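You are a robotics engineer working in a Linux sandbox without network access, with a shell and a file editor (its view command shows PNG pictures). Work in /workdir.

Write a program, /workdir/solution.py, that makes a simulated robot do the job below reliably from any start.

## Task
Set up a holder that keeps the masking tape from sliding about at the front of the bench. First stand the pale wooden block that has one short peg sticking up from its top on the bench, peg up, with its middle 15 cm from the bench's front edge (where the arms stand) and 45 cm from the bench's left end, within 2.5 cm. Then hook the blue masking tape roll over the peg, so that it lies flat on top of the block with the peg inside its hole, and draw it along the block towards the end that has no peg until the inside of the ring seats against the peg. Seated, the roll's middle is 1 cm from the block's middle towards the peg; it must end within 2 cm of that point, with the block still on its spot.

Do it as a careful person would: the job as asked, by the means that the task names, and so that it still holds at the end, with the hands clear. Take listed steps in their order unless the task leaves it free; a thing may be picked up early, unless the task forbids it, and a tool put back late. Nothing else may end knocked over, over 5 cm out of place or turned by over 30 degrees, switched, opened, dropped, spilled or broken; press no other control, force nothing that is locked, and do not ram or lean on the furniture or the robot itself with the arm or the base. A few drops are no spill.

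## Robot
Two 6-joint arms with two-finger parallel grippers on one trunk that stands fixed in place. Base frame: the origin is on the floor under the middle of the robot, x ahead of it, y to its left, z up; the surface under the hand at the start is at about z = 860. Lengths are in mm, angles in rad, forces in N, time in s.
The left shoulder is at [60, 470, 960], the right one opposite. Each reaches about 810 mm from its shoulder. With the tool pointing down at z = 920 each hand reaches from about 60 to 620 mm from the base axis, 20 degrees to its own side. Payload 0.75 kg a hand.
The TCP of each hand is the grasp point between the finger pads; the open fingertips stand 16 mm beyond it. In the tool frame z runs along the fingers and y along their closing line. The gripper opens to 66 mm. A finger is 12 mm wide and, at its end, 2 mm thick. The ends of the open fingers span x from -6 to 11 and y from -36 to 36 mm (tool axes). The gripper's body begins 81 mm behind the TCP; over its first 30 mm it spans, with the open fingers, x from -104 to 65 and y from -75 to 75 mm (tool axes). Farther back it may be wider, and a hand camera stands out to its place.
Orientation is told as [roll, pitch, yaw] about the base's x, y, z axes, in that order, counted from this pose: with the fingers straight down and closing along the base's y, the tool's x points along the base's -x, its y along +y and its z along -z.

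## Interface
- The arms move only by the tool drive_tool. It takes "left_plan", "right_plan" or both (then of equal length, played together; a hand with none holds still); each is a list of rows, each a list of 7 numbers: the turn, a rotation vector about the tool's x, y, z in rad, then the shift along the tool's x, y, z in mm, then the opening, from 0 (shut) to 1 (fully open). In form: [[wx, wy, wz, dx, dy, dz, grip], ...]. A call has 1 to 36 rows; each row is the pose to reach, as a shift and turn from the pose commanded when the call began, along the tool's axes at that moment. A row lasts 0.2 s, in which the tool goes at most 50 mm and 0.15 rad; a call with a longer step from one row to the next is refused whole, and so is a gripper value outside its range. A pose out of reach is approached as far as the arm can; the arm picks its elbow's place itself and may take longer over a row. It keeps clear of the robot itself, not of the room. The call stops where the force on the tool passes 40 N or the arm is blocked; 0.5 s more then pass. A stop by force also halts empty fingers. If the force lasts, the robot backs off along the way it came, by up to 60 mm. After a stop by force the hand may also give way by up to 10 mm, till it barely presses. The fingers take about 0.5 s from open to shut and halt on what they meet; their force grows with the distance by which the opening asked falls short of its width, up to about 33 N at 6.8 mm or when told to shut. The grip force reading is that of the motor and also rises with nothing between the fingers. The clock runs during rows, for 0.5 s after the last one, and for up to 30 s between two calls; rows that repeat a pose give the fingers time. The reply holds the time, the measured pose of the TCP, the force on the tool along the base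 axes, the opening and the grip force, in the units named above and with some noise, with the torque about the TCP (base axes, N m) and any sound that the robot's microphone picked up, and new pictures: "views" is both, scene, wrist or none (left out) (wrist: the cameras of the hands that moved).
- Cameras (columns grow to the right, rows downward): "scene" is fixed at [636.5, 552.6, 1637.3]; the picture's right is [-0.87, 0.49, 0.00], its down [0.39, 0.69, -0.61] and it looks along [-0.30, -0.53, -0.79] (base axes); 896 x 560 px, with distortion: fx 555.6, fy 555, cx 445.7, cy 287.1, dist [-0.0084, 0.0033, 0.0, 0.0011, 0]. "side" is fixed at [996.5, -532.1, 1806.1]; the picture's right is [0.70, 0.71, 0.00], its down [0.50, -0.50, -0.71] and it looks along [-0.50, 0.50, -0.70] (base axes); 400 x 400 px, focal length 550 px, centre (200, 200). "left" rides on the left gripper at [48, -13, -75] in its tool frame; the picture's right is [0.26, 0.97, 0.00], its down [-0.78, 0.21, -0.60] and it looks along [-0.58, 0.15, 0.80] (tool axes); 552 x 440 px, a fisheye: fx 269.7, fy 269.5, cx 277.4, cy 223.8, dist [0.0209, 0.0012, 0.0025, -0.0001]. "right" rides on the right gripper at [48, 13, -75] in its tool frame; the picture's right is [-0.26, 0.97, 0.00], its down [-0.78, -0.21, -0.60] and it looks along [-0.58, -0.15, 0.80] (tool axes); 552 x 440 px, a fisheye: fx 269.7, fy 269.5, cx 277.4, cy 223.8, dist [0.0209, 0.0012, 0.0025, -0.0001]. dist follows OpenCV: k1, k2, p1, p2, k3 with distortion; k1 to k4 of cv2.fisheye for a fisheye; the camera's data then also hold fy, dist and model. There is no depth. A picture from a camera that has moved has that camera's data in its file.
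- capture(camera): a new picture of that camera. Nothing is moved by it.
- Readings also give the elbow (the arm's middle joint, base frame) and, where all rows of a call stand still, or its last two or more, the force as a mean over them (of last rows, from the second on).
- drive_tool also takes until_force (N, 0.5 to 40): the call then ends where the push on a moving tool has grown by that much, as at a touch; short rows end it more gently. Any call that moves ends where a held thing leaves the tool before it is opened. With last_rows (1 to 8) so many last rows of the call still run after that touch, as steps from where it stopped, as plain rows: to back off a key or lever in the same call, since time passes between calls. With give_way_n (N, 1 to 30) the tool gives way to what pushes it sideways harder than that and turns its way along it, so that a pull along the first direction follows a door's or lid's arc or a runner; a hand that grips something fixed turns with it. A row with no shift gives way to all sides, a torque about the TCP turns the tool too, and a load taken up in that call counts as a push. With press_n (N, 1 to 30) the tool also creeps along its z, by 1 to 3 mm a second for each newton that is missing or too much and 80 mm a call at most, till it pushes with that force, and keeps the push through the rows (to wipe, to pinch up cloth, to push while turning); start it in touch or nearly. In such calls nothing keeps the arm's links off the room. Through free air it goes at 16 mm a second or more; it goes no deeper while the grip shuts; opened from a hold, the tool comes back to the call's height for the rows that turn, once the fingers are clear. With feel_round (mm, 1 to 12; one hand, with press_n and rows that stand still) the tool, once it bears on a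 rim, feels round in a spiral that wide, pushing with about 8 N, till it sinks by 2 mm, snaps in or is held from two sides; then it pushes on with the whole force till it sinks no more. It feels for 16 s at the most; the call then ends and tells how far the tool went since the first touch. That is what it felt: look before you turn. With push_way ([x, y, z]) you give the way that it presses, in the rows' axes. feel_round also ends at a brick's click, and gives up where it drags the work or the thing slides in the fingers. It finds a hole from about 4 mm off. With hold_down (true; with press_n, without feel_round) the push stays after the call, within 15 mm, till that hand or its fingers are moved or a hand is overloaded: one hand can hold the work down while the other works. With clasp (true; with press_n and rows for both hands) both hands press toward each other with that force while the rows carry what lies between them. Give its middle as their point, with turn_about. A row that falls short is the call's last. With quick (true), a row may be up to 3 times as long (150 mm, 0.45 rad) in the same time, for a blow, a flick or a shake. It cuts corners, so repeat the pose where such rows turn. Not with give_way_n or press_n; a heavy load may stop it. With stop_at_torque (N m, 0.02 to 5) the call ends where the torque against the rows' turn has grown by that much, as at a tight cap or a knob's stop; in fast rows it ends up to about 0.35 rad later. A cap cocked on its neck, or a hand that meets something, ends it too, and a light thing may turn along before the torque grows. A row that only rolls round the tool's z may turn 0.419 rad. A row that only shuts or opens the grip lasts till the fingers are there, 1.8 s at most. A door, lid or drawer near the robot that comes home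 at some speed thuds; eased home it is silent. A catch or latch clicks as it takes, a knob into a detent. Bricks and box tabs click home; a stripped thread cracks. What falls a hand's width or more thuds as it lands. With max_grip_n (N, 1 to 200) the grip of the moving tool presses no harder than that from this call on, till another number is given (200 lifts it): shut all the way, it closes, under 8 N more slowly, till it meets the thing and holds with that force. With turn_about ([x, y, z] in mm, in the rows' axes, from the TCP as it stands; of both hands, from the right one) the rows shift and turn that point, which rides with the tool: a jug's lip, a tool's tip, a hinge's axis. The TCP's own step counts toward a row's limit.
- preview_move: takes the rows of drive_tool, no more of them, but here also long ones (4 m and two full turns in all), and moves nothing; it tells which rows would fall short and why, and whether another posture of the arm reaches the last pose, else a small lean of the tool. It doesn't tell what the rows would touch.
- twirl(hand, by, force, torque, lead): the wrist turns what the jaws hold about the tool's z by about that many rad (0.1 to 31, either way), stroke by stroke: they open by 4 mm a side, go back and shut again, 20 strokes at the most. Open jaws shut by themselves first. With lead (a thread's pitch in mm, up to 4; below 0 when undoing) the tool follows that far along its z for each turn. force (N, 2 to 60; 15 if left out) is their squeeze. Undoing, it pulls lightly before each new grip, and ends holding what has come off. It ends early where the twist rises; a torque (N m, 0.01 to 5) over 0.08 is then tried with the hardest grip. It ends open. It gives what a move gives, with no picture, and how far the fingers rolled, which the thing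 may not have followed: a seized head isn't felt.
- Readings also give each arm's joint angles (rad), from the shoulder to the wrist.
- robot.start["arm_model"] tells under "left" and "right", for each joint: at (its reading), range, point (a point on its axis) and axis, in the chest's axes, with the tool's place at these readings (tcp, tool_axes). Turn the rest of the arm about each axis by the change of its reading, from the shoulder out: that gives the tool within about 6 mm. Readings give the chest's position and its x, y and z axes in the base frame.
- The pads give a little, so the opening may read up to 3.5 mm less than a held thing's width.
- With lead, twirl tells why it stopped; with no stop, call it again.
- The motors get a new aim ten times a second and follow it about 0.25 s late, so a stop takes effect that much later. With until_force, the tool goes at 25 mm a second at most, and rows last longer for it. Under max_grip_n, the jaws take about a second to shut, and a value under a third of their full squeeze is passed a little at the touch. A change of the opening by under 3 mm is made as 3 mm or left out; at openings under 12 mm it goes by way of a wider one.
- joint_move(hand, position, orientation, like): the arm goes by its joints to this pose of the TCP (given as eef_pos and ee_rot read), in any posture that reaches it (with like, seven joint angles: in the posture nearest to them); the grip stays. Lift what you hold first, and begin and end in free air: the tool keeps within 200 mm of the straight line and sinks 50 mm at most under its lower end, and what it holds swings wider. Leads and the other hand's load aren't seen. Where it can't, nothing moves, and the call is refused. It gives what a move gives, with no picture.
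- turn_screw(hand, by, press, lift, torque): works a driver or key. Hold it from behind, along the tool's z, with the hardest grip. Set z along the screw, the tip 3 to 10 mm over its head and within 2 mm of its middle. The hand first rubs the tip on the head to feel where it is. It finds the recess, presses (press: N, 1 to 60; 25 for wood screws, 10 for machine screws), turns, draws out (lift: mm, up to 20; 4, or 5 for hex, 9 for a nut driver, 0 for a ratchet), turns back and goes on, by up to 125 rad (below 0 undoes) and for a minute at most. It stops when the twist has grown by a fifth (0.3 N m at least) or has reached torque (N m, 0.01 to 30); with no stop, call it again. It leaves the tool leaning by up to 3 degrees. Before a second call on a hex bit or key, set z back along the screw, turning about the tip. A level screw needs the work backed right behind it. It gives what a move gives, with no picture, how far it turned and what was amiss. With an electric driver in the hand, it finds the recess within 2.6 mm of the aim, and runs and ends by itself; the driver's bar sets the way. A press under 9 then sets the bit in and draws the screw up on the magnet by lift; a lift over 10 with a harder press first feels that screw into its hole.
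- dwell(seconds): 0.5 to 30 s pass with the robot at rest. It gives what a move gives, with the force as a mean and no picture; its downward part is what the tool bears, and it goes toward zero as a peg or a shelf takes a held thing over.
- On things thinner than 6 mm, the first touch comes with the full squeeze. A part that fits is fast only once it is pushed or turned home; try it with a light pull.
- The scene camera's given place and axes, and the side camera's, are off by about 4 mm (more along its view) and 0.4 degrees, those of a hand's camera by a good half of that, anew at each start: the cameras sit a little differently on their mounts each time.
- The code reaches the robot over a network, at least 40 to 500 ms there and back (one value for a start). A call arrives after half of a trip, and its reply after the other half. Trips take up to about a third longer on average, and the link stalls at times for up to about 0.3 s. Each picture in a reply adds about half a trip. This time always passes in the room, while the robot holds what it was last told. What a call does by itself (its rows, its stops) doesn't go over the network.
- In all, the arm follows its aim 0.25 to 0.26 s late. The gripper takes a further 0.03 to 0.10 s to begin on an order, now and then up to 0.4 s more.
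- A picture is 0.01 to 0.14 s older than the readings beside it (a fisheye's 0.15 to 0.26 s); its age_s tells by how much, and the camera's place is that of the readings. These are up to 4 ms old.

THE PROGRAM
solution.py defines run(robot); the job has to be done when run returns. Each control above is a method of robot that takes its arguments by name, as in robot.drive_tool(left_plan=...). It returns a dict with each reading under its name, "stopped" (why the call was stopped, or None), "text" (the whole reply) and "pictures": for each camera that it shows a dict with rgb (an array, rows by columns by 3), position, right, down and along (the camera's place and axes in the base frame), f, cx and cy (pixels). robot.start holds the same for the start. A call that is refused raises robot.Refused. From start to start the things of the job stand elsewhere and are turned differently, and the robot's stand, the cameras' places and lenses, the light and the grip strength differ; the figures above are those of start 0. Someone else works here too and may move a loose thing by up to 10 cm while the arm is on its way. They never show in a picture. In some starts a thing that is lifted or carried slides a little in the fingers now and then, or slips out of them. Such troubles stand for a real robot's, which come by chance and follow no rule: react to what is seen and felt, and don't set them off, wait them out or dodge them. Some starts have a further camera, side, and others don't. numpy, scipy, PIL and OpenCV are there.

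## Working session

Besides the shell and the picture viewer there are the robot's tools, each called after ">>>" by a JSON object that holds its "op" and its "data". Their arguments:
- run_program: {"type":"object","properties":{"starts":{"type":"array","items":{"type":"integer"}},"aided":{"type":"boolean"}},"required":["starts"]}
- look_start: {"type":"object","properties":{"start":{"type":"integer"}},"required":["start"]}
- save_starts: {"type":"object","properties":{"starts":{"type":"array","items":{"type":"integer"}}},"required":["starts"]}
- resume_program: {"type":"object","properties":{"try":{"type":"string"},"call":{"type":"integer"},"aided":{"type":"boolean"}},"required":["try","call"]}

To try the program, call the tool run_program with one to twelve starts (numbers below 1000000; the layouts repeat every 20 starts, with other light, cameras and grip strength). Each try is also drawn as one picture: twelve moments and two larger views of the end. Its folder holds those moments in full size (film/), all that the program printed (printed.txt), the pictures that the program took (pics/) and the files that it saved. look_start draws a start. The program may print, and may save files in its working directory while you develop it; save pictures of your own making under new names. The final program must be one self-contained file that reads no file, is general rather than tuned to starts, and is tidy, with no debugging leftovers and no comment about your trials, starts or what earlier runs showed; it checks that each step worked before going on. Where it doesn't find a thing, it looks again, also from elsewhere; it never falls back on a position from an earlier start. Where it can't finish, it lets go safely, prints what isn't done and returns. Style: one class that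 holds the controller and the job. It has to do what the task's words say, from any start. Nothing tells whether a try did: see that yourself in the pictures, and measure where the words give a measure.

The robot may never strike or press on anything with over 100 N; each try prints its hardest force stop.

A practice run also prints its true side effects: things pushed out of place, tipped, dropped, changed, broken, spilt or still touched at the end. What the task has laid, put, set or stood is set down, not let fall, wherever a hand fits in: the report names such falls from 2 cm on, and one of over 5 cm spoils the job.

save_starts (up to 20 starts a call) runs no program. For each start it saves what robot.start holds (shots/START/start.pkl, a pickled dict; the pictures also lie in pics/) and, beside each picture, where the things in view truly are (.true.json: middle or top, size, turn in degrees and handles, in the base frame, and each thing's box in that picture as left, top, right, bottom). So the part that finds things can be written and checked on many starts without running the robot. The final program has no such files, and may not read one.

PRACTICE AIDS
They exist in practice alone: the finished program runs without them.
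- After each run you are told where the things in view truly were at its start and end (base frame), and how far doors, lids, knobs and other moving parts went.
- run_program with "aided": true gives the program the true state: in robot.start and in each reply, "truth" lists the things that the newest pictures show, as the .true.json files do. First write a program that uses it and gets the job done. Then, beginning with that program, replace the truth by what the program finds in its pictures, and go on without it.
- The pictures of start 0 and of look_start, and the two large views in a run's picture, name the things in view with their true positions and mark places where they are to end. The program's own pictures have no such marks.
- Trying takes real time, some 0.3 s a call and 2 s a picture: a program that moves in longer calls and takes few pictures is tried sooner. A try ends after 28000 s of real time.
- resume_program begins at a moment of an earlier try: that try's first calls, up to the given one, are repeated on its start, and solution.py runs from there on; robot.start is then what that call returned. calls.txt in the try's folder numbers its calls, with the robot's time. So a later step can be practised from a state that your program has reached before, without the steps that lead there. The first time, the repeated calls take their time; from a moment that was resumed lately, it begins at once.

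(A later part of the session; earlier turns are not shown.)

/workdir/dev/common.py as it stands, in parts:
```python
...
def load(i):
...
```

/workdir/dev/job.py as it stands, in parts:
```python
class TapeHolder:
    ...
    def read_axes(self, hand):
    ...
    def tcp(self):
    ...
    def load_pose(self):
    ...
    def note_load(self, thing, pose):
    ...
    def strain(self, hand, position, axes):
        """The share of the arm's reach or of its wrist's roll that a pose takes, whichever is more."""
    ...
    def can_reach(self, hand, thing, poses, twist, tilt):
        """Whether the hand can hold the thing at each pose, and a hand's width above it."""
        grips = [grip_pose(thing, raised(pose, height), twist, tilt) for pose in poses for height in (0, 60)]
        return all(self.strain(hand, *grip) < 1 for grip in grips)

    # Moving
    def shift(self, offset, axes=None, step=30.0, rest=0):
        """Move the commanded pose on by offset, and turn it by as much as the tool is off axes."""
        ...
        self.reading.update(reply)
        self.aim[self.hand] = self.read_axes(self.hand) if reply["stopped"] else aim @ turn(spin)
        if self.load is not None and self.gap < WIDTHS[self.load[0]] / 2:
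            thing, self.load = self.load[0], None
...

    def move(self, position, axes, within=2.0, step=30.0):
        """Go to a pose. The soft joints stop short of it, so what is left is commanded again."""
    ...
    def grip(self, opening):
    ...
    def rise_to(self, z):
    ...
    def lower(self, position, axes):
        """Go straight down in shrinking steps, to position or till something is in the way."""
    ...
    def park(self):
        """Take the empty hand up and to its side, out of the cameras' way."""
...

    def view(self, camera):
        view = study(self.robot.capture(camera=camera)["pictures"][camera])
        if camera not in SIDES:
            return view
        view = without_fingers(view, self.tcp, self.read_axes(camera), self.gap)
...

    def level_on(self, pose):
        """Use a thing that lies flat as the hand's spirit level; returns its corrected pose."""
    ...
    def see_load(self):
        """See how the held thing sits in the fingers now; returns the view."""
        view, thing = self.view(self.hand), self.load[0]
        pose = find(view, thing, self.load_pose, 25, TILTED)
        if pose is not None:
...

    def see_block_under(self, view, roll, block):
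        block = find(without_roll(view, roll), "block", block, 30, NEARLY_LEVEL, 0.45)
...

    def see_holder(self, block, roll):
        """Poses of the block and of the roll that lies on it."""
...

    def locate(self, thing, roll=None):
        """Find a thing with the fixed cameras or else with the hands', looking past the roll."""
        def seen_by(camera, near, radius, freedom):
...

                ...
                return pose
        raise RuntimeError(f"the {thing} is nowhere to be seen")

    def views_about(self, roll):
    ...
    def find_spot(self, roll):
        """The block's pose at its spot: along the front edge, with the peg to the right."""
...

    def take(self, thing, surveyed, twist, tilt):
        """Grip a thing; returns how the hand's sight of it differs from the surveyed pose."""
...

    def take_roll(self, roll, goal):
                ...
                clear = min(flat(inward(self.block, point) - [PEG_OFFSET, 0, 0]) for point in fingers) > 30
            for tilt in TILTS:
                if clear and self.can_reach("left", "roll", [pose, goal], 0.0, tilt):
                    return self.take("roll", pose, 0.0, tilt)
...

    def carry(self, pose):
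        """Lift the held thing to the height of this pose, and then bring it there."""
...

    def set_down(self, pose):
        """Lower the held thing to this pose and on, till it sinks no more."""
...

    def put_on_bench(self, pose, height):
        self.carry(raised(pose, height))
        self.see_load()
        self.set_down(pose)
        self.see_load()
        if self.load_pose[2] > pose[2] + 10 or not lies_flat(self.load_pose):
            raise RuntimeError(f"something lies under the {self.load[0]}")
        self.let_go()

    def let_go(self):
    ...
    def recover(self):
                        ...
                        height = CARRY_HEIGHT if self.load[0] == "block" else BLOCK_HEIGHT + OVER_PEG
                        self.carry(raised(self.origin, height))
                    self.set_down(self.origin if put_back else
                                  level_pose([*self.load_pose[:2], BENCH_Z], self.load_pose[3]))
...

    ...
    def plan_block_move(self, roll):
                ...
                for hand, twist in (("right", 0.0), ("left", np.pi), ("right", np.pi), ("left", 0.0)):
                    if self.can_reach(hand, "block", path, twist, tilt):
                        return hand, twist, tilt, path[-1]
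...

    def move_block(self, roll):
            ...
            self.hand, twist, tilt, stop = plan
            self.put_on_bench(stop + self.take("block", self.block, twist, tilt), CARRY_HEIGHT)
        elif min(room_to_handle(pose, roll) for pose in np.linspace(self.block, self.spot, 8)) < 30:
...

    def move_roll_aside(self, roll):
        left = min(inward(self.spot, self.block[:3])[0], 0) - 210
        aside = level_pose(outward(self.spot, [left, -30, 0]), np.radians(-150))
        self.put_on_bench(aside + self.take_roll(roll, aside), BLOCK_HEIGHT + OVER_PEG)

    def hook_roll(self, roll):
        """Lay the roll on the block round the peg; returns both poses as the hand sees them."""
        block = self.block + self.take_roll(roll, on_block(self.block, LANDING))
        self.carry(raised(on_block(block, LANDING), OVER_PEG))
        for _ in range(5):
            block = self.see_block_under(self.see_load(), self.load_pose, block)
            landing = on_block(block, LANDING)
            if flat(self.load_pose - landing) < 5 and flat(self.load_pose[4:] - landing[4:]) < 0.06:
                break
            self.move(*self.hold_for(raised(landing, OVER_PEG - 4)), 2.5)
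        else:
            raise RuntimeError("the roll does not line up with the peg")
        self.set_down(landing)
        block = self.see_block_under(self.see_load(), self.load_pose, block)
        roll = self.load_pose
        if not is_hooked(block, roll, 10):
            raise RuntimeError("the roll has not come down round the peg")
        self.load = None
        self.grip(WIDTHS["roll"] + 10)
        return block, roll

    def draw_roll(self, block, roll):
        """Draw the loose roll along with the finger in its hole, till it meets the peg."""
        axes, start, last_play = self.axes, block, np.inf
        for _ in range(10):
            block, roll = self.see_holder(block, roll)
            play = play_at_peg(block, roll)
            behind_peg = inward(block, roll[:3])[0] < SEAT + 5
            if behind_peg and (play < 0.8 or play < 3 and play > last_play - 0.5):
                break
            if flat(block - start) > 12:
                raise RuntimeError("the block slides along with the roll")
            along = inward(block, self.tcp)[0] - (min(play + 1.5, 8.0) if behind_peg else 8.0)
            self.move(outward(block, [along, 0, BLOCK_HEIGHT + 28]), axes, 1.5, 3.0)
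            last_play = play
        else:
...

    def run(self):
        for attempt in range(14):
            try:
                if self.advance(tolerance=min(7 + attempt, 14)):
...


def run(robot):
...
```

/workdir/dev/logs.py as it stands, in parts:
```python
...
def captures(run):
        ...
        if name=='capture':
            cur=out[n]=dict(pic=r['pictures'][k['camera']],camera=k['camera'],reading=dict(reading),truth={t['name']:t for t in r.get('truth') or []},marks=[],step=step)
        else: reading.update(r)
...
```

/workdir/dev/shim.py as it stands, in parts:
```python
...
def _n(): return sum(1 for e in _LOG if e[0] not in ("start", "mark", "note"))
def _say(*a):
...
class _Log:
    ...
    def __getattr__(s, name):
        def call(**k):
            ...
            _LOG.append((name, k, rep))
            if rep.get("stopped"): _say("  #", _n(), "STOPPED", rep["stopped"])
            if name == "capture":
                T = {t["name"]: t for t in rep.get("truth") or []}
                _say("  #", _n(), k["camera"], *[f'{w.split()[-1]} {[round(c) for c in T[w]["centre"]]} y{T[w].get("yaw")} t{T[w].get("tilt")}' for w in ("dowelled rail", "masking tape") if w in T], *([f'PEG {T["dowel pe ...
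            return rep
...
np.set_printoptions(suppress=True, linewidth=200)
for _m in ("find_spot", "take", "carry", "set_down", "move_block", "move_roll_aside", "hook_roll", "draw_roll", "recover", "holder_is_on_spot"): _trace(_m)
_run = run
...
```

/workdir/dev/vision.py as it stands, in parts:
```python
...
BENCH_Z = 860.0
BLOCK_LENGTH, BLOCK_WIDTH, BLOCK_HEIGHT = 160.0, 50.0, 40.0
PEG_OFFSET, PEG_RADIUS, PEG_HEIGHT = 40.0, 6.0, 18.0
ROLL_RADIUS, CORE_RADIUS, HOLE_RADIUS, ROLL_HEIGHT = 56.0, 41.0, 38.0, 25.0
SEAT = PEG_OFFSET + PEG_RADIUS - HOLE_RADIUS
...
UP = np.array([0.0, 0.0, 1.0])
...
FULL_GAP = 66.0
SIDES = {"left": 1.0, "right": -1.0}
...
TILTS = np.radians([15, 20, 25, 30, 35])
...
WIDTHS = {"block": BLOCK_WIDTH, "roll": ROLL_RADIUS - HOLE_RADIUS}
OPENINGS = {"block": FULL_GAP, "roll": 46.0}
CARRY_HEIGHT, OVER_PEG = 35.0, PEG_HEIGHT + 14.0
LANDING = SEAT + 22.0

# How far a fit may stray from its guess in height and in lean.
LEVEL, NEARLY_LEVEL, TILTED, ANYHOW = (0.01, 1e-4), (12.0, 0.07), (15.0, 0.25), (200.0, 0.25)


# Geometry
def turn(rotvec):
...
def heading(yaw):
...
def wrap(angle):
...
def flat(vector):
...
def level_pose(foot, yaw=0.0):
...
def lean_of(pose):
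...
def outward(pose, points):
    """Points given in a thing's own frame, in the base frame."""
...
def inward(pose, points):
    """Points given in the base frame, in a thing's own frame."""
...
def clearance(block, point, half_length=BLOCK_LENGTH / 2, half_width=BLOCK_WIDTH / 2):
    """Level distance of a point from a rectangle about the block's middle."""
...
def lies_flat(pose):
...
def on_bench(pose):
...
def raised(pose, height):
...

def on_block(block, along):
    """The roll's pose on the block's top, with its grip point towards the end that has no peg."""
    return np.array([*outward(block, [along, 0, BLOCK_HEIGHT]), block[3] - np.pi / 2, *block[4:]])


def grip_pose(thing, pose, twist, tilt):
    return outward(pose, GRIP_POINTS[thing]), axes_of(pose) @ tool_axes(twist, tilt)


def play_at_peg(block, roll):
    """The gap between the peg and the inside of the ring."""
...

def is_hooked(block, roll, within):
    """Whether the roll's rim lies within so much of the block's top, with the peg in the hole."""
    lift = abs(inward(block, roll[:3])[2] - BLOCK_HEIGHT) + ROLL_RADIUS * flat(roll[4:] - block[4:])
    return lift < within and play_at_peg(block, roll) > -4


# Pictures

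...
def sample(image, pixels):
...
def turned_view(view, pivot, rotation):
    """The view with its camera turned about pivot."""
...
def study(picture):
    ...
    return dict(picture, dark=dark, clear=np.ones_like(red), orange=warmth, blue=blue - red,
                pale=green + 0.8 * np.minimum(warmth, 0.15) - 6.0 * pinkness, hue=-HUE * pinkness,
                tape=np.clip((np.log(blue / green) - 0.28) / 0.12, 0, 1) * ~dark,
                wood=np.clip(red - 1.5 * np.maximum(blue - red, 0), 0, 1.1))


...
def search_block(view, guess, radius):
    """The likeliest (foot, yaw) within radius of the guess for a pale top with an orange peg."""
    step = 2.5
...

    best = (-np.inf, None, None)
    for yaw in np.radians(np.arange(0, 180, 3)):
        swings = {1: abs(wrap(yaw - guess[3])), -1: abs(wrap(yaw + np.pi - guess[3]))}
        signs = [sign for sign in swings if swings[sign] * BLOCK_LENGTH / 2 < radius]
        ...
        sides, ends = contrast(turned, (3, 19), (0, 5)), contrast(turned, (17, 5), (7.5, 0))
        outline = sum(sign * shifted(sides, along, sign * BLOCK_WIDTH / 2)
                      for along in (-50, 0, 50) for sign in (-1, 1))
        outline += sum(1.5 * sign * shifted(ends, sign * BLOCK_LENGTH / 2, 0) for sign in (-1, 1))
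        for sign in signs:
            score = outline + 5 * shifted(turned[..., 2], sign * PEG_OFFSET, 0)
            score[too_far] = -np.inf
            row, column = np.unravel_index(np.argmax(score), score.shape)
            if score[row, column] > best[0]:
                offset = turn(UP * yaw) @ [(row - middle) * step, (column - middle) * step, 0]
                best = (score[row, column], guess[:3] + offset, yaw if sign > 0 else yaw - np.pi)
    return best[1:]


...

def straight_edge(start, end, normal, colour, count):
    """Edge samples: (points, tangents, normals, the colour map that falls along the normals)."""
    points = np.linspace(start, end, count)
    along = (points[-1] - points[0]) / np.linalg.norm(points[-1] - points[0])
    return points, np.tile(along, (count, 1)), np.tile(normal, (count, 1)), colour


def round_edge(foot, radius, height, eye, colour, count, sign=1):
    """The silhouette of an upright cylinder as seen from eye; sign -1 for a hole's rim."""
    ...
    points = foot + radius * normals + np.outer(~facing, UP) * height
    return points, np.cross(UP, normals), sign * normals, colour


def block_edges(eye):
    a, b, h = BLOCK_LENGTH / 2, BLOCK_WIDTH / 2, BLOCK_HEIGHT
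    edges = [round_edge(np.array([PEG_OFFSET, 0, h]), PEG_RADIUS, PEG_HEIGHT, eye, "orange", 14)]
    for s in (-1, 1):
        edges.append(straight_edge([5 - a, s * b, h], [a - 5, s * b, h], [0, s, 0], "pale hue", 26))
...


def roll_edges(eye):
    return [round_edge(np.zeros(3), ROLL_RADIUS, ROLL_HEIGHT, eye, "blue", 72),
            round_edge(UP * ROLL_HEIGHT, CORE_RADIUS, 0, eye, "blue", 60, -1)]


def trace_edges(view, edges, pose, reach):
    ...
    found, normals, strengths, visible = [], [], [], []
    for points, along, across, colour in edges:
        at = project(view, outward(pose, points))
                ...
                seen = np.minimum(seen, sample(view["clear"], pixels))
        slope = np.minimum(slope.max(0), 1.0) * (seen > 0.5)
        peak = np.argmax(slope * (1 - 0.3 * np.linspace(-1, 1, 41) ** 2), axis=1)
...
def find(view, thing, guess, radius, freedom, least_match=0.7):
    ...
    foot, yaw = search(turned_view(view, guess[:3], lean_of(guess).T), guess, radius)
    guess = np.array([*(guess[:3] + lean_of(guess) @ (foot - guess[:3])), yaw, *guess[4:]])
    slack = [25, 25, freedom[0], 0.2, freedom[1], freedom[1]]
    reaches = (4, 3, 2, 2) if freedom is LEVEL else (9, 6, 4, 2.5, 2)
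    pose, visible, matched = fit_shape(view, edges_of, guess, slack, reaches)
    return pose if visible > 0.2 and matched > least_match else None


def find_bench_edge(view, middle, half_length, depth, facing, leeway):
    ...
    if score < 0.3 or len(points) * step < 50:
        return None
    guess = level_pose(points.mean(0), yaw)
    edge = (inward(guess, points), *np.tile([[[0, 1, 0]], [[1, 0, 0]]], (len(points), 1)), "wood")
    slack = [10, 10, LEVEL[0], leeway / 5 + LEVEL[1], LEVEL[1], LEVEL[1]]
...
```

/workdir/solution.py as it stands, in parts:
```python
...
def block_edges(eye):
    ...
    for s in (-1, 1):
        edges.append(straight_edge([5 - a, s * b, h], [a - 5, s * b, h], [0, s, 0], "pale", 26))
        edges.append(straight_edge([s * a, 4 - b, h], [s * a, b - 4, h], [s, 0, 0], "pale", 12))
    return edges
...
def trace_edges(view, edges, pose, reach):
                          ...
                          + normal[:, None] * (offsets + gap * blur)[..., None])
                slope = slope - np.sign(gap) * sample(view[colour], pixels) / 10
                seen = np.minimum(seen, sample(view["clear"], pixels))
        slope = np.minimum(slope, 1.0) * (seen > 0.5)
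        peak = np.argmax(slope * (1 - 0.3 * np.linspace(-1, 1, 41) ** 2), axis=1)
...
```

View /tmp/b.png

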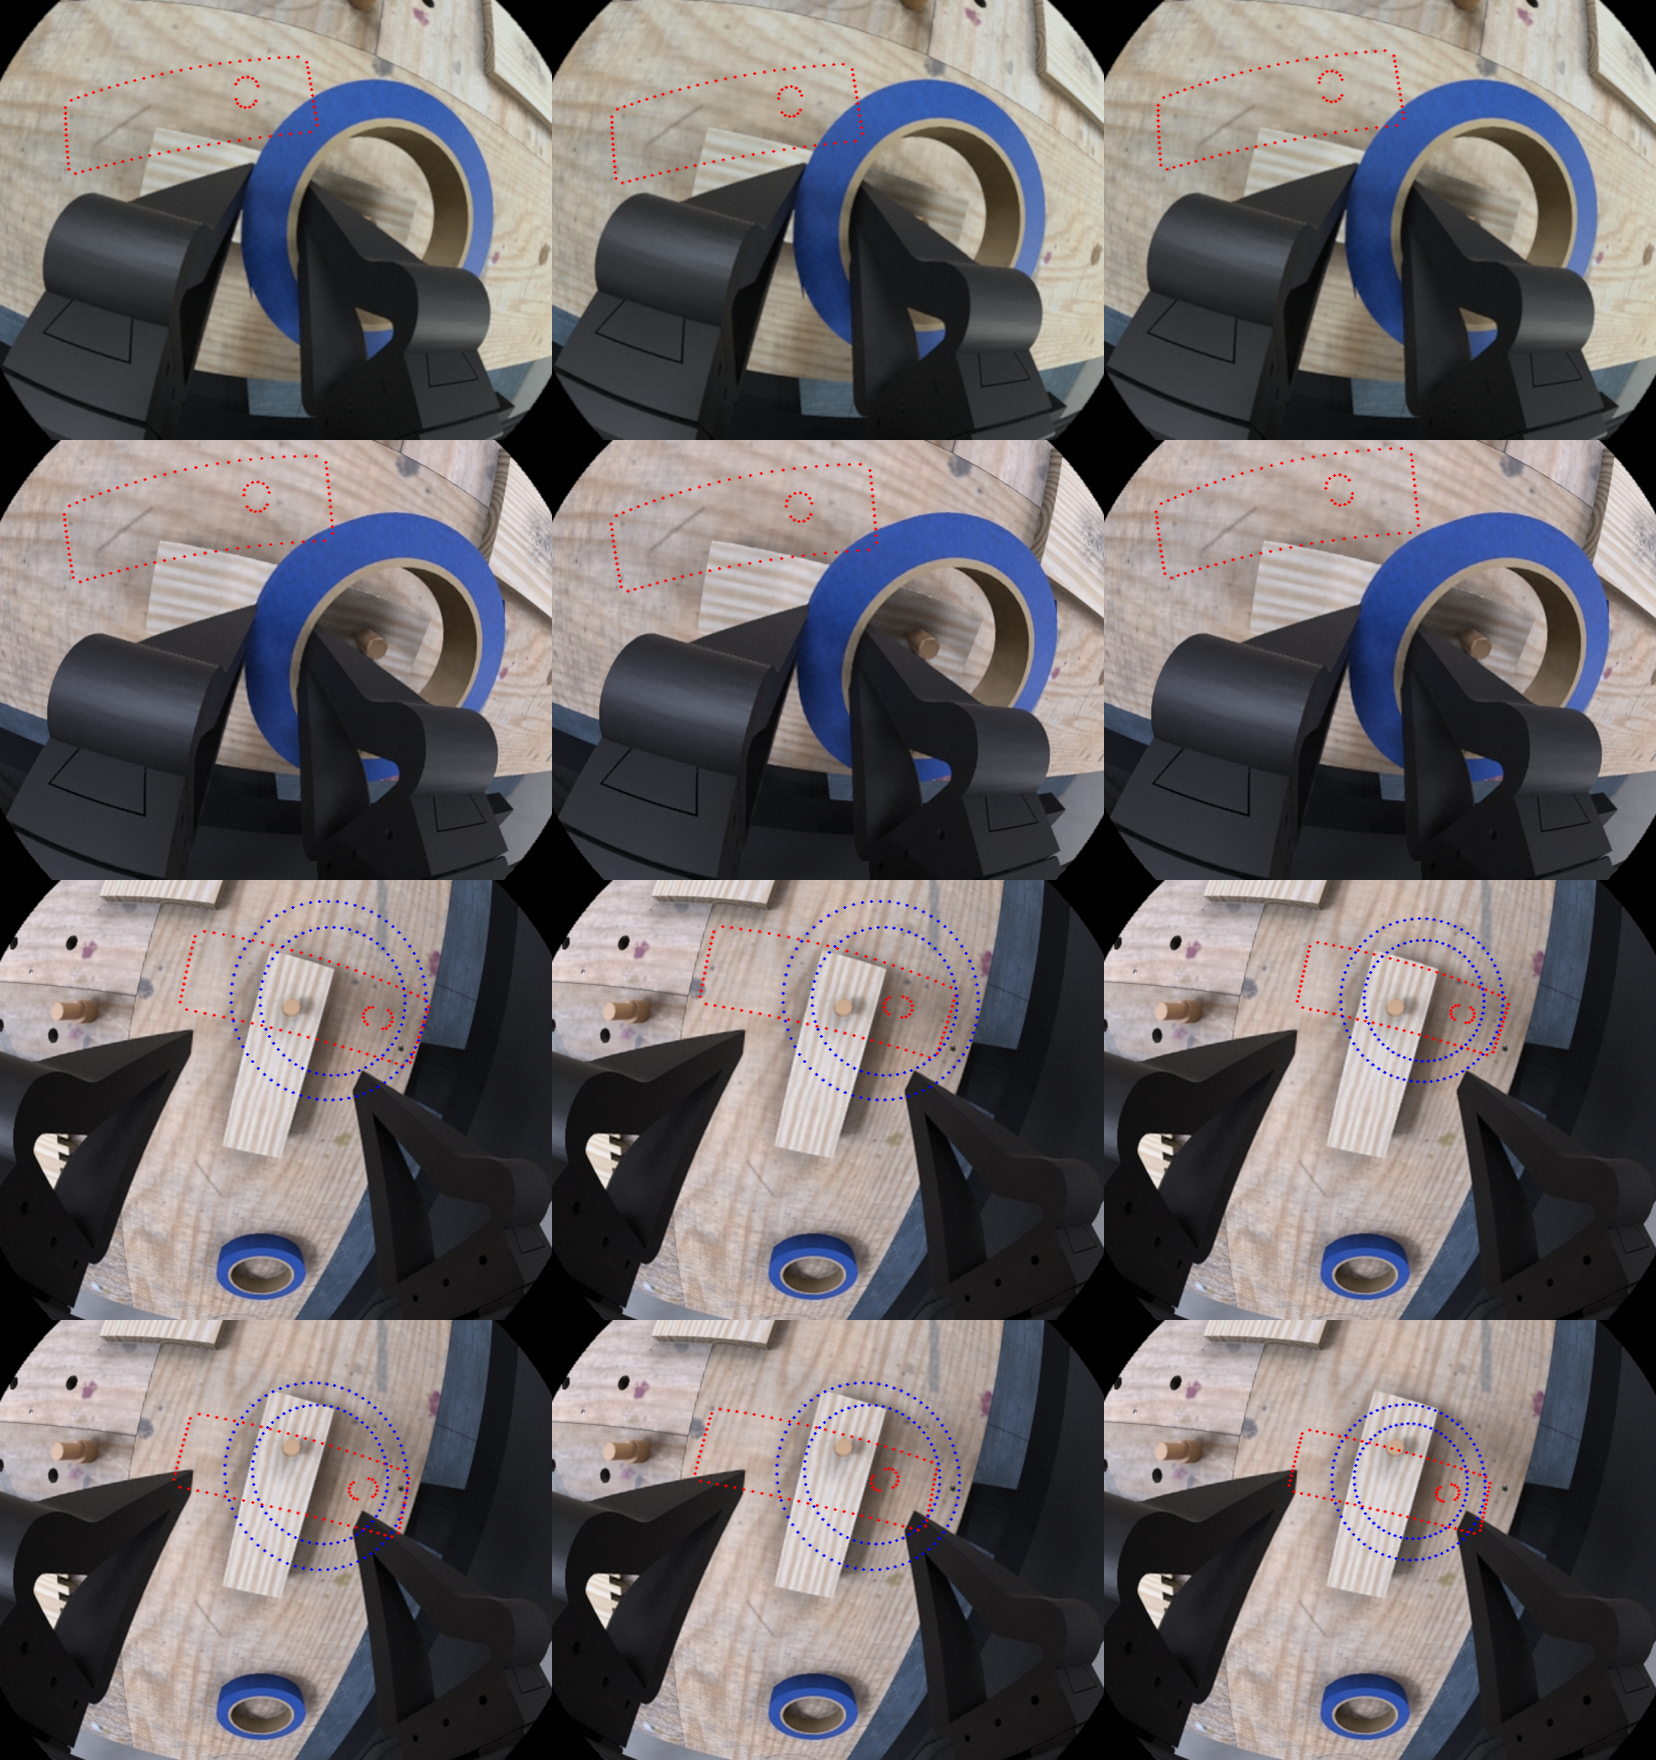

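```bash
cd /workdir/dev; cp old/vision_007.py vision.py; python3 - <<'EOF'
s=open('vision.py').read()
def rep(a,b):
    global s
    assert s.count(a)==1,(s.count(a),a)
    s=s.replace(a,b)
rep('''CARRY_HEIGHT, OVER_PEG = 35.0, PEG_HEIGHT + 14.0
LANDING = SEAT + 22.0
''','''HIGH_HOVER, LOW_HOVER = 95.0, 58.0
CARRY_HEIGHT, OVER_PEG = 35.0, PEG_HEIGHT + 25.0
''')
rep('''def on_block(block, along):
    """The roll's pose on the block's top, with its grip point towards the end that has no peg."""
    return np.array([*outward(block, [along, 0, BLOCK_HEIGHT]), block[3] - np.pi / 2, *block[4:]])
''','''def on_block(block, along, across=0.0, swing=0.0):
    """A roll's pose at the block's top; its grip point is swing off the end that has no peg."""
    return level_pose(outward(block, [along, across, BLOCK_HEIGHT]), block[3] - np.pi / 2 + swing)


def landing(block):
    """Where the roll is laid down, with room all round the peg."""
    return on_block(block, PEG_OFFSET - 10, 0.0, -0.35)


def lookout(block):
    """Where the roll is held so that the hand's camera sees the whole block beside it."""
    return raised(on_block(block, PEG_OFFSET + 52, -80.0, -0.35), OVER_PEG)
''')
rep('''

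def is_hooked(block, roll, within):
    """Whether the roll's rim lies within so much of the block's top, with the peg in the hole."""
    lift = abs(inward(block, roll[:3])[2] - BLOCK_HEIGHT) + ROLL_RADIUS * flat(roll[4:] - block[4:])
    return lift < within and play_at_peg(block, roll) > -4
''','''

def way_to_seat(block, roll):
    """How far the roll has yet to go towards the end that has no peg."""
    return inward(block, roll[:3])[0] - SEAT
''')
rep('''                pale=green + 0.8 * np.minimum(warmth, 0.15) - 6.0 * pinkness,
''','''                pale=green + 0.8 * np.minimum(warmth, 0.15) - 6.0 * pinkness, hue=-8.0 * pinkness,
''')
rep('''    """The likeliest (foot, yaw) within radius of the guess for a pale top with an orange peg."""''',
    '''    """The likeliest (foot, yaw) for a pale top with an orange peg, moved or swung up to radius."""''')
rep('''    for yaw in np.radians(np.arange(0, 180, 3)):
        warp''','''    swing = min(radius / (BLOCK_LENGTH / 2), np.pi)
    for yaw in guess[3] + np.arange(-swing, swing, 0.05):
        warp''')
rep('''        outline = sum(sign * shifted(sides, along, sign * BLOCK_WIDTH / 2)
                      for along in (-50, 0, 50) for sign in (-1, 1))
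        outline += sum(1.5 * sign * shifted(ends, sign * BLOCK_LENGTH / 2, 0) for sign in (-1, 1))
        for sign in (-1, 1):
            score = outline + 5 * shifted(turned[..., 2], sign * PEG_OFFSET, 0)
            score[too_far] = -np.inf
            row, column = np.unravel_index(np.argmax(score), score.shape)
            if score[row, column] > best[0]:
                offset = turn(UP * yaw) @ [(row - middle) * step, (column - middle) * step, 0]
                best = (score[row, column], guess[:3] + offset, yaw if sign > 0 else yaw - np.pi)
''','''        score = 5 * shifted(turned[..., 2], PEG_OFFSET, 0)
        for sign in (-1, 1):
            score += sign * sum(shifted(sides, along, sign * BLOCK_WIDTH / 2) for along in (-50, 0, 50))
            score += sign * 1.5 * shifted(ends, sign * BLOCK_LENGTH / 2, 0)
        score[too_far] = -np.inf
        row, column = np.unravel_index(np.argmax(score), score.shape)
        if score[row, column] > best[0]:
            offset = turn(UP * yaw) @ [(row - middle) * step, (column - middle) * step, 0]
            best = (score[row, column], guess[:3] + offset, yaw)
''')
rep('''def straight_edge(start, end, normal, colour, count):
    """Edge samples: (points, tangents, normals, the colour map that falls along the normals)."""''','''def straight_edge(start, end, normal, colours, count):
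    """Edge samples: (points, tangents, normals, colour maps of which one falls along the normals)."""''')
rep('''np.tile(normal, (count, 1)), colour
''','''np.tile(normal, (count, 1)), colours
''')
rep('''def round_edge(foot, radius, height, eye, colour, count, sign=1):''','''def round_edge(foot, radius, height, eye, colours, count, sign=1):''')
rep('''sign * normals, colour
''','''sign * normals, colours
''')
rep('''eye, "orange", 14)]
    for s in (-1, 1):''','''eye, ["orange"], 14)]
    wood = ["pale", "hue"]  # the hue still shows an edge that lies in the hand's shadow
    for s in (-1, 1):''')
rep('''[0, s, 0], "pale", 26)''','''[0, s, 0], wood, 26)''')
rep('''[s, 0, 0], "pale", 12)''','''[s, 0, 0], wood, 12)''')
rep('''eye, "blue", 72)''','''eye, ["blue"], 72)''')
rep('''eye, "blue", 60, -1)''','''eye, ["blue"], 60, -1)''')
rep('''(len(points), 1)), "wood")''','''(len(points), 1)), ["wood"])''')
rep('''for points, along, across, colour in edges:''','''for points, along, across, colours in edges:''')
rep('''slope = slope - np.sign(gap) * sample(view[colour], pixels) / 10''','''slope = slope - np.sign(gap) / 10 * np.array([sample(view[c], pixels) for c in colours])''')
rep('''slope = np.minimum(slope, 1.0) * (seen > 0.5)''','''slope = np.minimum(slope.max(0), 1.0) * (seen > 0.5)''')
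rep('''    guess = np.array([*(guess[:3] + lean_of(guess) @ (foot - guess[:3])), yaw, *guess[4:]])
    slack = [25, 25, freedom[0], 0.2, freedom[1], freedom[1]]
    reaches = (4, 3, 2, 2) if freedom is LEVEL else (9, 6, 4, 2.5, 2)
    pose, visible, matched = fit_shape(view, edges_of, guess, slack, reaches)
    return pose if visible > 0.2 and matched > least_match else None
''','''    start = np.array([*(guess[:3] + lean_of(guess) @ (foot - guess[:3])), yaw, *guess[4:]])
    slack = [25, 25, freedom[0], 0.2, freedom[1], freedom[1]]
    narrow, wide = (4, 3, 2, 2), (9, 6, 4, 2.5, 2)
    fits = [fit_shape(view, edges_of, start, slack, narrow if freedom is LEVEL else wide)]
    if radius <= NEARBY and fits[0][2] < 0.9:
        fits.append(fit_shape(view, edges_of, guess, slack, narrow))
    pose, visible, matched = max(fits, key=lambda fit: fit[2])
    return pose if visible > 0.2 and matched > least_match else None
''')
rep('''# How far a fit may stray from its guess in height and in lean.
''','''# How far a fit may stray from its guess in height and in lean, and how far off a good guess is.
''')
rep('''(15.0, 0.25), (200.0, 0.25)
''','''(15.0, 0.25), (200.0, 0.25)
NEARBY = 25.0
''')
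open('vision.py','w').write(s)

s=open('job.py').read()
rep('''        """Whether the hand can hold the thing at each pose, and a hand's width above it."""
        grips = [grip_pose(thing, raised(pose, height), twist, tilt) for pose in poses for height in (0, 60)]
        return all(self.strain(hand, *grip) < 1 for grip in grips)
''','''        return all(self.strain(hand, *grip_pose(thing, pose, twist, tilt)) < 1 for pose in poses)
''')
rep('''        self.aim[self.hand] = self.read_axes(self.hand) if reply["stopped"] else aim @ turn(spin)
''','''        fell_short = reply["stopped"] or "out of reach" in reply["text"]
        self.aim[self.hand] = self.read_axes(self.hand) if fell_short else aim @ turn(spin)
''')
rep('''    def view(self, camera):
        view = study(''','''    def view(self, camera):
        if camera in SIDES:
            self.reading.update(self.robot.dwell(seconds=0.5))  # the picture lags the readings
        view = study(''')
rep('''find(view, thing, self.load_pose, 25, TILTED)''','''find(view, thing, self.load_pose, NEARBY, TILTED)''')
a=s.index('    def see_block_under'); b=s.index('    def locate')
s=s[:a]+'''    def see_holder(self, block, roll, tilt):
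        """Poses of the block and of the roll on it, seen from above; None if they are not there."""
        self.opening = FULL_GAP
        position, axes = grip_pose("roll", roll, 0.0, tilt)
        for offset in ([-45, -15, 80], [-70, 10, 120], [-20, 0, 60]):
            self.move(position + offset, axes, 6.0)
            view = self.view(self.hand)
            seen = find(view, "roll", roll, 50, NEARLY_LEVEL)
            if seen is None:
                continue
            view = turned_view(view, self.tcp, lean_of(seen).T)
            seen = self.level_on(seen)
            guess = level_pose([*(block + seen - roll)[:2], seen[2] - BLOCK_HEIGHT], block[3])
            under = find(without_roll(view, seen), "block", guess, NEARBY, LEVEL, 0.6)
            if under is not None:
                return under, level_pose(seen, under[3] - np.pi / 2)
        return None

'''+s[b:]
rep('''        """Find a thing with the fixed cameras or else with the hands', looking past the roll."""''',
    '''        """Look for a thing past the roll, with the fixed cameras and then the hands'; may be None."""''')
rep('''        raise RuntimeError(f"the {thing} is nowhere to be seen")
''','''        return None
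''')
a=s.index('    def take(self'); b=s.index('    def carry')
s=s[:a]+'''    def straddle(self, thing, pose, twist, tilt, hovers, above=0.0):
        """Bring the open fingers down astride a thing; returns its pose as the hand sees it."""
        self.opening = OPENINGS[thing]
        level = lies_flat(pose)
        for height in (*hovers, LOW_HOVER, LOW_HOVER):
            low = height == LOW_HOVER
            position, axes = grip_pose(thing, pose, twist, tilt)
            self.move(position + UP * height, axes, 3.0 if low else 8.0)
            seen = find(self.view(self.hand), thing, pose, 130, NEARLY_LEVEL if level else TILTED, 0.55)
            if seen is None:
                raise RuntimeError(f"the {self.hand} hand does not see the {thing}")
            seen = self.level_on(seen) if level else seen
            pose, drift = seen, flat(seen - pose)
            if drift > (15 if low else 45):
                raise RuntimeError(f"the {thing} has been moved")
            if low and drift < 4:
                break
        position, axes = grip_pose(thing, raised(pose, above), twist, tilt)
        self.lower(position, axes)
        if self.tcp[2] > position[2] + 5:
            raise RuntimeError(f"something keeps the fingers from the {thing}")
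        return pose

    def take(self, thing, surveyed, twist, tilt):
        """Grip a thing; returns how the hand's sight of it differs from the surveyed pose."""
        pose = self.straddle(thing, surveyed, twist, tilt, (HIGH_HOVER, LOW_HOVER))
        self.grip(0.0)
        if not -5 < self.gap - WIDTHS[thing] < 4:
            raise RuntimeError(f"the fingers missed the {thing}")
        self.origin = pose
        self.note_load(thing, pose)
        self.see_load()
        return np.array([*(pose[:3] - surveyed[:3]), wrap(pose[3] - surveyed[3]), 0, 0])

    def take_roll(self, roll, stops):
        """Grip the roll's wall where the fingers are clear of the block, in reach of the stops too."""
        self.hand = "left"
        for yaw in np.radians([-150, -120, -180, -90, -60, -30]):
            pose = np.array([*roll[:3], yaw, *roll[4:]])
            fingers = outward(pose, np.linspace([0, -22, 0], [0, -74, 0], 5))
            if roll[2] < BENCH_Z + BLOCK_HEIGHT:
                clear = min(clearance(self.block, point) for point in fingers) > 18
            else:
                clear = min(flat(inward(self.block, point) - [PEG_OFFSET, 0, 0]) for point in fingers) > 30
            for tilt in TILTS:
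                if clear and self.can_reach("left", "roll", [raised(pose, HIGH_HOVER), *stops], 0.0, tilt):
                    return self.take("roll", pose, 0.0, tilt)
        raise RuntimeError("the roll is out of reach")

'''+s[b:]
rep('''    def put_on_bench(self, pose, height):
        self.carry(raised(pose, height))
        self.see_load()
        self.set_down(pose)
        self.see_load()
        if self.load_pose[2] > pose[2] + 10 or not lies_flat(self.load_pose):
            raise RuntimeError(f"something lies under the {self.load[0]}")
        self.let_go()
''','''    def place(self, pose, height):
        """Carry the held thing at this height over the pose, set it down there and let go."""
        self.carry(raised(pose, height))
        self.see_load()
        self.set_down(pose)
        self.see_load()
        if abs(self.load_pose[2] - pose[2]) > 12 or not lies_flat(self.load_pose):
            raise RuntimeError(f"the {self.load[0]} has not come down flat")
        self.let_go()
''')
rep('''                        self.carry(raised(self.origin, height))
''','''                        self.rise_to(self.tcp[2] + 25)
                        self.carry(raised(self.origin, height))
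''')
rep('''            for tilt in TILTS:
                for hand, twist in''','''            held = [raised(self.block, HIGH_HOVER), *(raised(pose, CARRY_HEIGHT) for pose in path)]
            for tilt in TILTS:
                for hand, twist in''')
rep('''self.can_reach(hand, "block", path, twist, tilt)''','''self.can_reach(hand, "block", held, twist, tilt)''')
rep('''self.put_on_bench(stop + self.take(''','''self.place(stop + self.take(''')
a=s.index('    def move_roll_aside'); b=s.index('    def run(self)')
s=s[:a]+'''    def move_roll_aside(self, roll):
        left = np.clip(inward(self.spot, self.block[:3])[0], -150, 0) - 210
        aside = level_pose(outward(self.spot, [left, -30, 0]), np.radians(-150))
        height = BLOCK_HEIGHT + OVER_PEG
        self.place(aside + self.take_roll(roll, [raised(aside, height)]), height)

    def hook_roll(self, roll):
        """Lay the roll on the block, round the peg."""
        block = self.block + self.take_roll(roll, [lookout(self.block), raised(landing(self.block), OVER_PEG)])
        self.carry(lookout(block))
        view = self.see_load()
        block = find(without_roll(view, self.load_pose), "block", block, 30, NEARLY_LEVEL, 0.6)
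        if block is None:
            raise RuntimeError("the block is not where it was")
        self.place(landing(level_pose(block, block[3])), OVER_PEG)

    def draw_roll(self, block, roll, tilt):
        """With one finger in its hole, draw the loose roll along the block till it meets the peg."""
        seen = self.straddle("roll", roll, 0.0, tilt, (LOW_HOVER,), above=5.0)
        axes = self.axes
        for count in range(14):
            seen = find(self.view(self.hand), "roll", seen, NEARBY, NEARLY_LEVEL)
            if seen is None:
                raise RuntimeError("the roll does not follow the finger")
            if count == 0:
                block = level_pose(block + seen - roll, block[3])
            way = way_to_seat(block, seen)
            if way < -1:
                break
            along = inward(block, self.tcp)[0] - min(way + 2, 10)
            self.shift(outward(block, [along, 0, BLOCK_HEIGHT + 28]) - self.tcp, axes, 3.0)
        self.move(self.tcp + heading(block[3]) * 8, axes, 3.0)
        self.rise_to(self.tcp[2] + LOW_HOVER)
        return block, level_pose(seen, roll[3])

    def seat_roll(self, roll):
        """Seat a roll that lies on the block; False if it turns out not to lie round the peg."""
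        self.hand = "left"
        holder = self.block, level_pose(roll, self.block[3] - np.pi / 2)
        tilt = next((tilt for tilt in TILTS if self.can_reach(
            "left", "roll", [raised(holder[1], LOW_HOVER)], 0.0, tilt)), TILTS[-1])
        for _ in range(4):
            holder = self.see_holder(*holder, tilt)
            hooked = holder is not None and play_at_peg(*holder) > -4 and way_to_seat(*holder) < 40
            if not hooked or play_at_peg(*holder) < 2 and way_to_seat(*holder) < 5:
                self.park()
                return hooked
            holder = self.draw_roll(*holder, tilt)
        raise RuntimeError("the roll does not stay against the peg")

    def holder_is_on_spot(self):
        """With the hands away, see that the seated roll is where it belongs."""
        roll = self.locate("roll")
        return roll is not None and not on_bench(roll) and flat(roll - on_block(self.spot, SEAT)) < 19

    def advance(self, tolerance):
        """Look at the bench and do the next step; True once the job is done."""
        for hand in SIDES:
            self.hand = hand
            self.park()
        roll = self.locate("roll")
        if roll is None:
            raise RuntimeError("the roll is nowhere to be seen")
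        if self.spot is None:
            self.block = self.spot = self.find_spot(roll)
        if lies_flat(roll) and not on_bench(roll):
            self.to_do = "the roll is not seated against the peg with the block on its spot"
            if self.seat_roll(roll) and self.holder_is_on_spot():
                return True
            self.move_roll_aside(roll)
            return False
        self.to_do = "the block is not on its spot, and the roll is not hooked on"
        block = self.locate("block", roll)
        self.block = self.block if block is None else block
        if not on_bench(roll):
            self.move_roll_aside(roll)
        elif block is None:
            raise RuntimeError("the block is nowhere to be seen")
        elif flat(block - self.spot) > tolerance or abs(wrap(block[3] - self.spot[3])) > 0.2:
            self.move_block(roll)
        else:
            self.to_do = "the roll is not hooked on"
            self.hook_roll(roll)
        return False

'''+s[b:]
rep('range(14):\n            try','range(16):\n            try')
open('job.py','w').write(s)

s=open('shim.py').read()
rep('''"hook_roll", "draw_roll",''','''"hook_roll", "draw_roll", "seat_roll", "see_holder",''')
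rep('''            if rep.get("stopped"):''','''            if "out of reach" in rep.get("text", ""): _say("  #", _n(), "SHORT", [l for l in rep["text"].split("\\n") if "out of reach" in l][0][-90:])
            if rep.get("stopped"):''')
rep('''        return out
    setattr''','''        if name == "see_holder" and out: _say(f"< holder play {play_at_peg(*out):.1f} way {way_to_seat(*out):.1f}")
        return out
    setattr''')
open('shim.py','w').write(s)
EOF
cat vision.py job.py shim.py > ../solution.py; python3 -m pyflakes ../solution.py 2>&1 | head
cat > t10.py <<'EOF'
from logs import *
from common import load
import time
bad=0
for i in range(int(sys.argv[1]),int(sys.argv[2])):
    s,T=load(i); out=[]
    for cam in ('scene','side'):
        v=V.study(s['pictures'][cam]); t=time.time()
        res=[]; f=V.fit_shape
        def spy(*a): o=f(*a); res.append(o); return o
        V.fit_shape=spy; p=V.find(v,'block',V.level_pose([420,50,860]),450,V.LEVEL); V.fit_shape=f
        p,vi,m=res[0]; e=p[:2]-T['dowelled rail']['centre'][:2]
        out.append(f'{cam} {m:.2f} {np.round(e)} {np.degrees(V.wrap(p[3]+np.pi/2)):.1f} {time.time()-t:.1f}s'.ljust(45))
    print(i,*out)
EOF
(OMP_NUM_THREADS=1 python3 t10.py 0 30 > /tmp/o1 & OMP_NUM_THREADS=1 python3 t10.py 30 60 > /tmp/o2; wait); cat /tmp/o1 /tmp/o2
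```

```text
python3.13: No module named pyflakes
0 scene 0.97 [-3.  0.] 0.1 2.4s                 side 0.99 [ 7. -4.] -0.4 1.8s                
1 scene 0.95 [4. 7.] -0.2 2.2s                  side 0.97 [-2. -7.] 0.1 2.1s                 
2 scene 0.98 [17.  3.] 0.1 1.9s                 side 0.98 [-5.  1.] -0.6 1.7s                
3 scene 0.99 [-8. -5.] -0.2 2.4s                side 1.00 [-1. -2.] -0.2 1.8s                
4 scene 1.00 [-2. -9.] -0.0 1.8s                side 0.98 [-3. -5.] -0.2 1.9s                
5 scene 0.95 [ 2. -2.] 0.1 2.0s                 side 1.00 [-4. -9.] 0.1 2.2s                 
6 scene 0.96 [-9.  8.] 0.3 1.9s                 side 0.99 [-6.  2.] -0.4 2.0s                
7 scene 0.95 [ 0. -0.] 0.4 1.7s                 side 1.00 [ 3. -2.] -0.0 1.8s                
8 scene 1.00 [7. 6.] -0.1 2.0s                  side 0.92 [5. 4.] -0.3 2.3s                  
9 scene 0.82 [-13.  -4.] -0.5 1.9s              side 0.96 [ 6. -7.] -0.2 1.8s                
10 scene 0.95 [ 2. -7.] 0.3 2.1s                 side 0.85 [-2. -1.] 0.4 2.1s                 
11 scene 1.00 [ 1. -1.] -0.3 2.2s                side 0.91 [3. 4.] 0.2 1.9s                   
12 scene 0.98 [ 3. -8.] 0.1 1.8s                 side 0.99 [ 2. -3.] 0.1 2.3s                 
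13 scene 0.93 [-3.  3.] 0.0 2.3s                 side 0.99 [ 4. -4.] 0.2 2.0s                 
14 scene 0.98 [0. 1.] 0.2 1.8s                   side 0.96 [ -4. -10.] -0.0 1.8s              
15 scene 0.99 [ -1. -11.] 0.1 1.8s               side 0.99 [-1. -1.] -0.1 1.8s                
16 scene 0.97 [ 1. -1.] -0.1 2.0s                side 0.96 [-3. -4.] -0.1 2.0s                
17 scene 0.92 [1. 8.] 0.0 2.5s                   side 0.99 [-3.  5.] -0.0 2.1s                
18 scene 0.95 [ 3. -1.] -0.2 1.8s                side 0.89 [ 9. -3.] 0.0 2.3s                 
19 scene 1.00 [15.  5.] 0.3 2.3s                 side 0.93 [0. 2.] 0.2 2.0s                   
20 scene 1.00 [ 4. -1.] 0.2 2.5s                 side 1.00 [-1.  2.] 0.1 1.8s                 
21 scene 0.99 [-2.  2.] 0.1 2.0s                 side 0.91 [-7.  5.] 0.1 2.1s                 
22 scene 0.99 [ 3. -2.] 0.2 2.1s                 side 1.00 [ 1. -2.] 0.1 1.7s                 
23 scene 0.99 [-7. -0.] 0.0 2.6s                 side 0.99 [-3.  1.] -0.3 1.7s                
24 scene 1.00 [-3. -6.] 0.1 1.7s                 side 0.91 [-6. -3.] 0.3 1.8s                 
25 scene 1.00 [7. 9.] 0.3 1.7s                   side 0.99 [-4. -6.] -0.1 2.0s                
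26 scene 0.92 [ 9. -8.] -0.5 2.0s                side 0.90 [-2. -4.] 0.3 2.1s                 
27 scene 0.90 [-0. -3.] -0.4 2.1s                side 1.00 [0. 2.] -0.0 2.3s                  
28 scene 0.88 [-5. -3.] 0.0 2.1s                 side 1.00 [-2.  1.] 0.0 2.1s                 
29 scene 0.94 [-0. -0.] 0.1 2.0s                 side 1.00 [-4. -5.] -0.3 2.2s                
30 scene 0.95 [-1.  8.] 0.5 2.0s                 side 0.98 [-2. -1.] 0.3 1.8s                 
31 scene 0.98 [-7. -6.] -0.4 1.8s                side 0.91 [-4.  3.] -0.0 1.9s                
32 scene 0.99 [ 3. -0.] 0.0 1.8s                 side 0.97 [ 5. -2.] -0.0 1.9s                
33 scene 0.99 [1. 5.] 0.0 1.9s                   side 0.90 [-3.  2.] 0.1 2.0s                 
34 scene 1.00 [-6. -4.] -0.4 1.7s                side 1.00 [-3. -2.] -0.3 1.7s                
35 scene 1.00 [-11.  -8.] -0.2 2.1s              side 0.87 [-2.  0.] 0.3 2.2s                 
36 scene 0.89 [-1.  2.] -0.1 2.2s                side 0.94 [-1. -3.] -0.3 2.3s                
37 scene 0.97 [2. 4.] -0.4 1.7s                  side 0.98 [-4.  4.] -0.1 2.0s                
38 scene 1.00 [ 1. -7.] 0.2 1.7s                 side 1.00 [-0. -3.] -0.1 2.0s                
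39 scene 1.00 [ 1. -2.] -0.3 1.8s                side 0.99 [ 0. -6.] -0.2 2.2s                
40 scene 0.97 [-8. -5.] -0.1 2.4s                side 1.00 [-2.  3.] 0.3 1.9s                 
41 scene 0.98 [-3.  2.] 0.2 2.6s                 side 0.47 [-6. -2.] -0.0 2.0s                
42 scene 0.99 [-2.  2.] -0.0 2.0s                side 0.96 [2. 2.] -0.1 2.3s                  
43 scene 0.89 [-6.  7.] 0.4 1.8s                 side 0.94 [6. 3.] -0.2 1.8s                  
44 scene 1.00 [-5. -2.] 0.8 1.9s                 side 0.93 [-4.  6.] 0.3 2.2s                 
45 scene 0.96 [-5. -9.] -0.6 1.8s                side 0.99 [-1. -3.] 0.0 1.9s                 
46 scene 1.00 [-8.  6.] 0.3 2.4s                 side 0.92 [2. 3.] 0.1 2.0s                   
47 scene 0.99 [6. 0.] 0.5 2.3s                   side 1.00 [-9.  2.] -0.1 2.2s                
48 scene 1.00 [-1. -4.] 0.3 2.3s                 side 0.98 [ 2. -3.] -0.6 2.5s                
49 scene 1.00 [-3. -5.] -0.2 1.7s                side 0.89 [-1. -2.] -0.0 2.0s                
50 scene 0.96 [ 3. -5.] 0.4 2.6s                 side 0.96 [ 1. -3.] -0.2 2.1s                
51 scene 1.00 [ 5. -1.] 0.4 1.8s                 side 0.57 [374.  76.] 155.8 1.8s             
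52 scene 1.00 [5. 0.] -0.1 2.1s                  side 0.94 [-4.  1.] -0.0 1.7s                
53 scene 0.99 [-10.  -2.] -0.4 2.3s              side 1.00 [-6.  5.] 0.3 1.9s                 
54 scene 0.97 [ 5. -2.] 0.1 1.8s                 side 0.96 [ 3. -3.] -0.1 1.7s                
55 scene 0.99 [-13.  -5.] -0.6 2.1s              side 0.99 [3. 1.] 0.1 1.8s                   
56 scene 0.97 [-1. -1.] -0.2 2.2s                side 0.85 [ 2. -4.] 0.2 2.0s                 
57 scene 0.98 [11. -5.] 0.1 1.8s                 side 1.00 [-2. -7.] 0.1 1.8s                 
58 scene 0.92 [-7. -2.] -0.6 2.1s                side 0.95 [-3. -1.] -0.2 2.1s                
59 scene 0.99 [7. 2.] -0.4 2.6s                  side 0.99 [-7. -2.] -0.0 1.9s                
```

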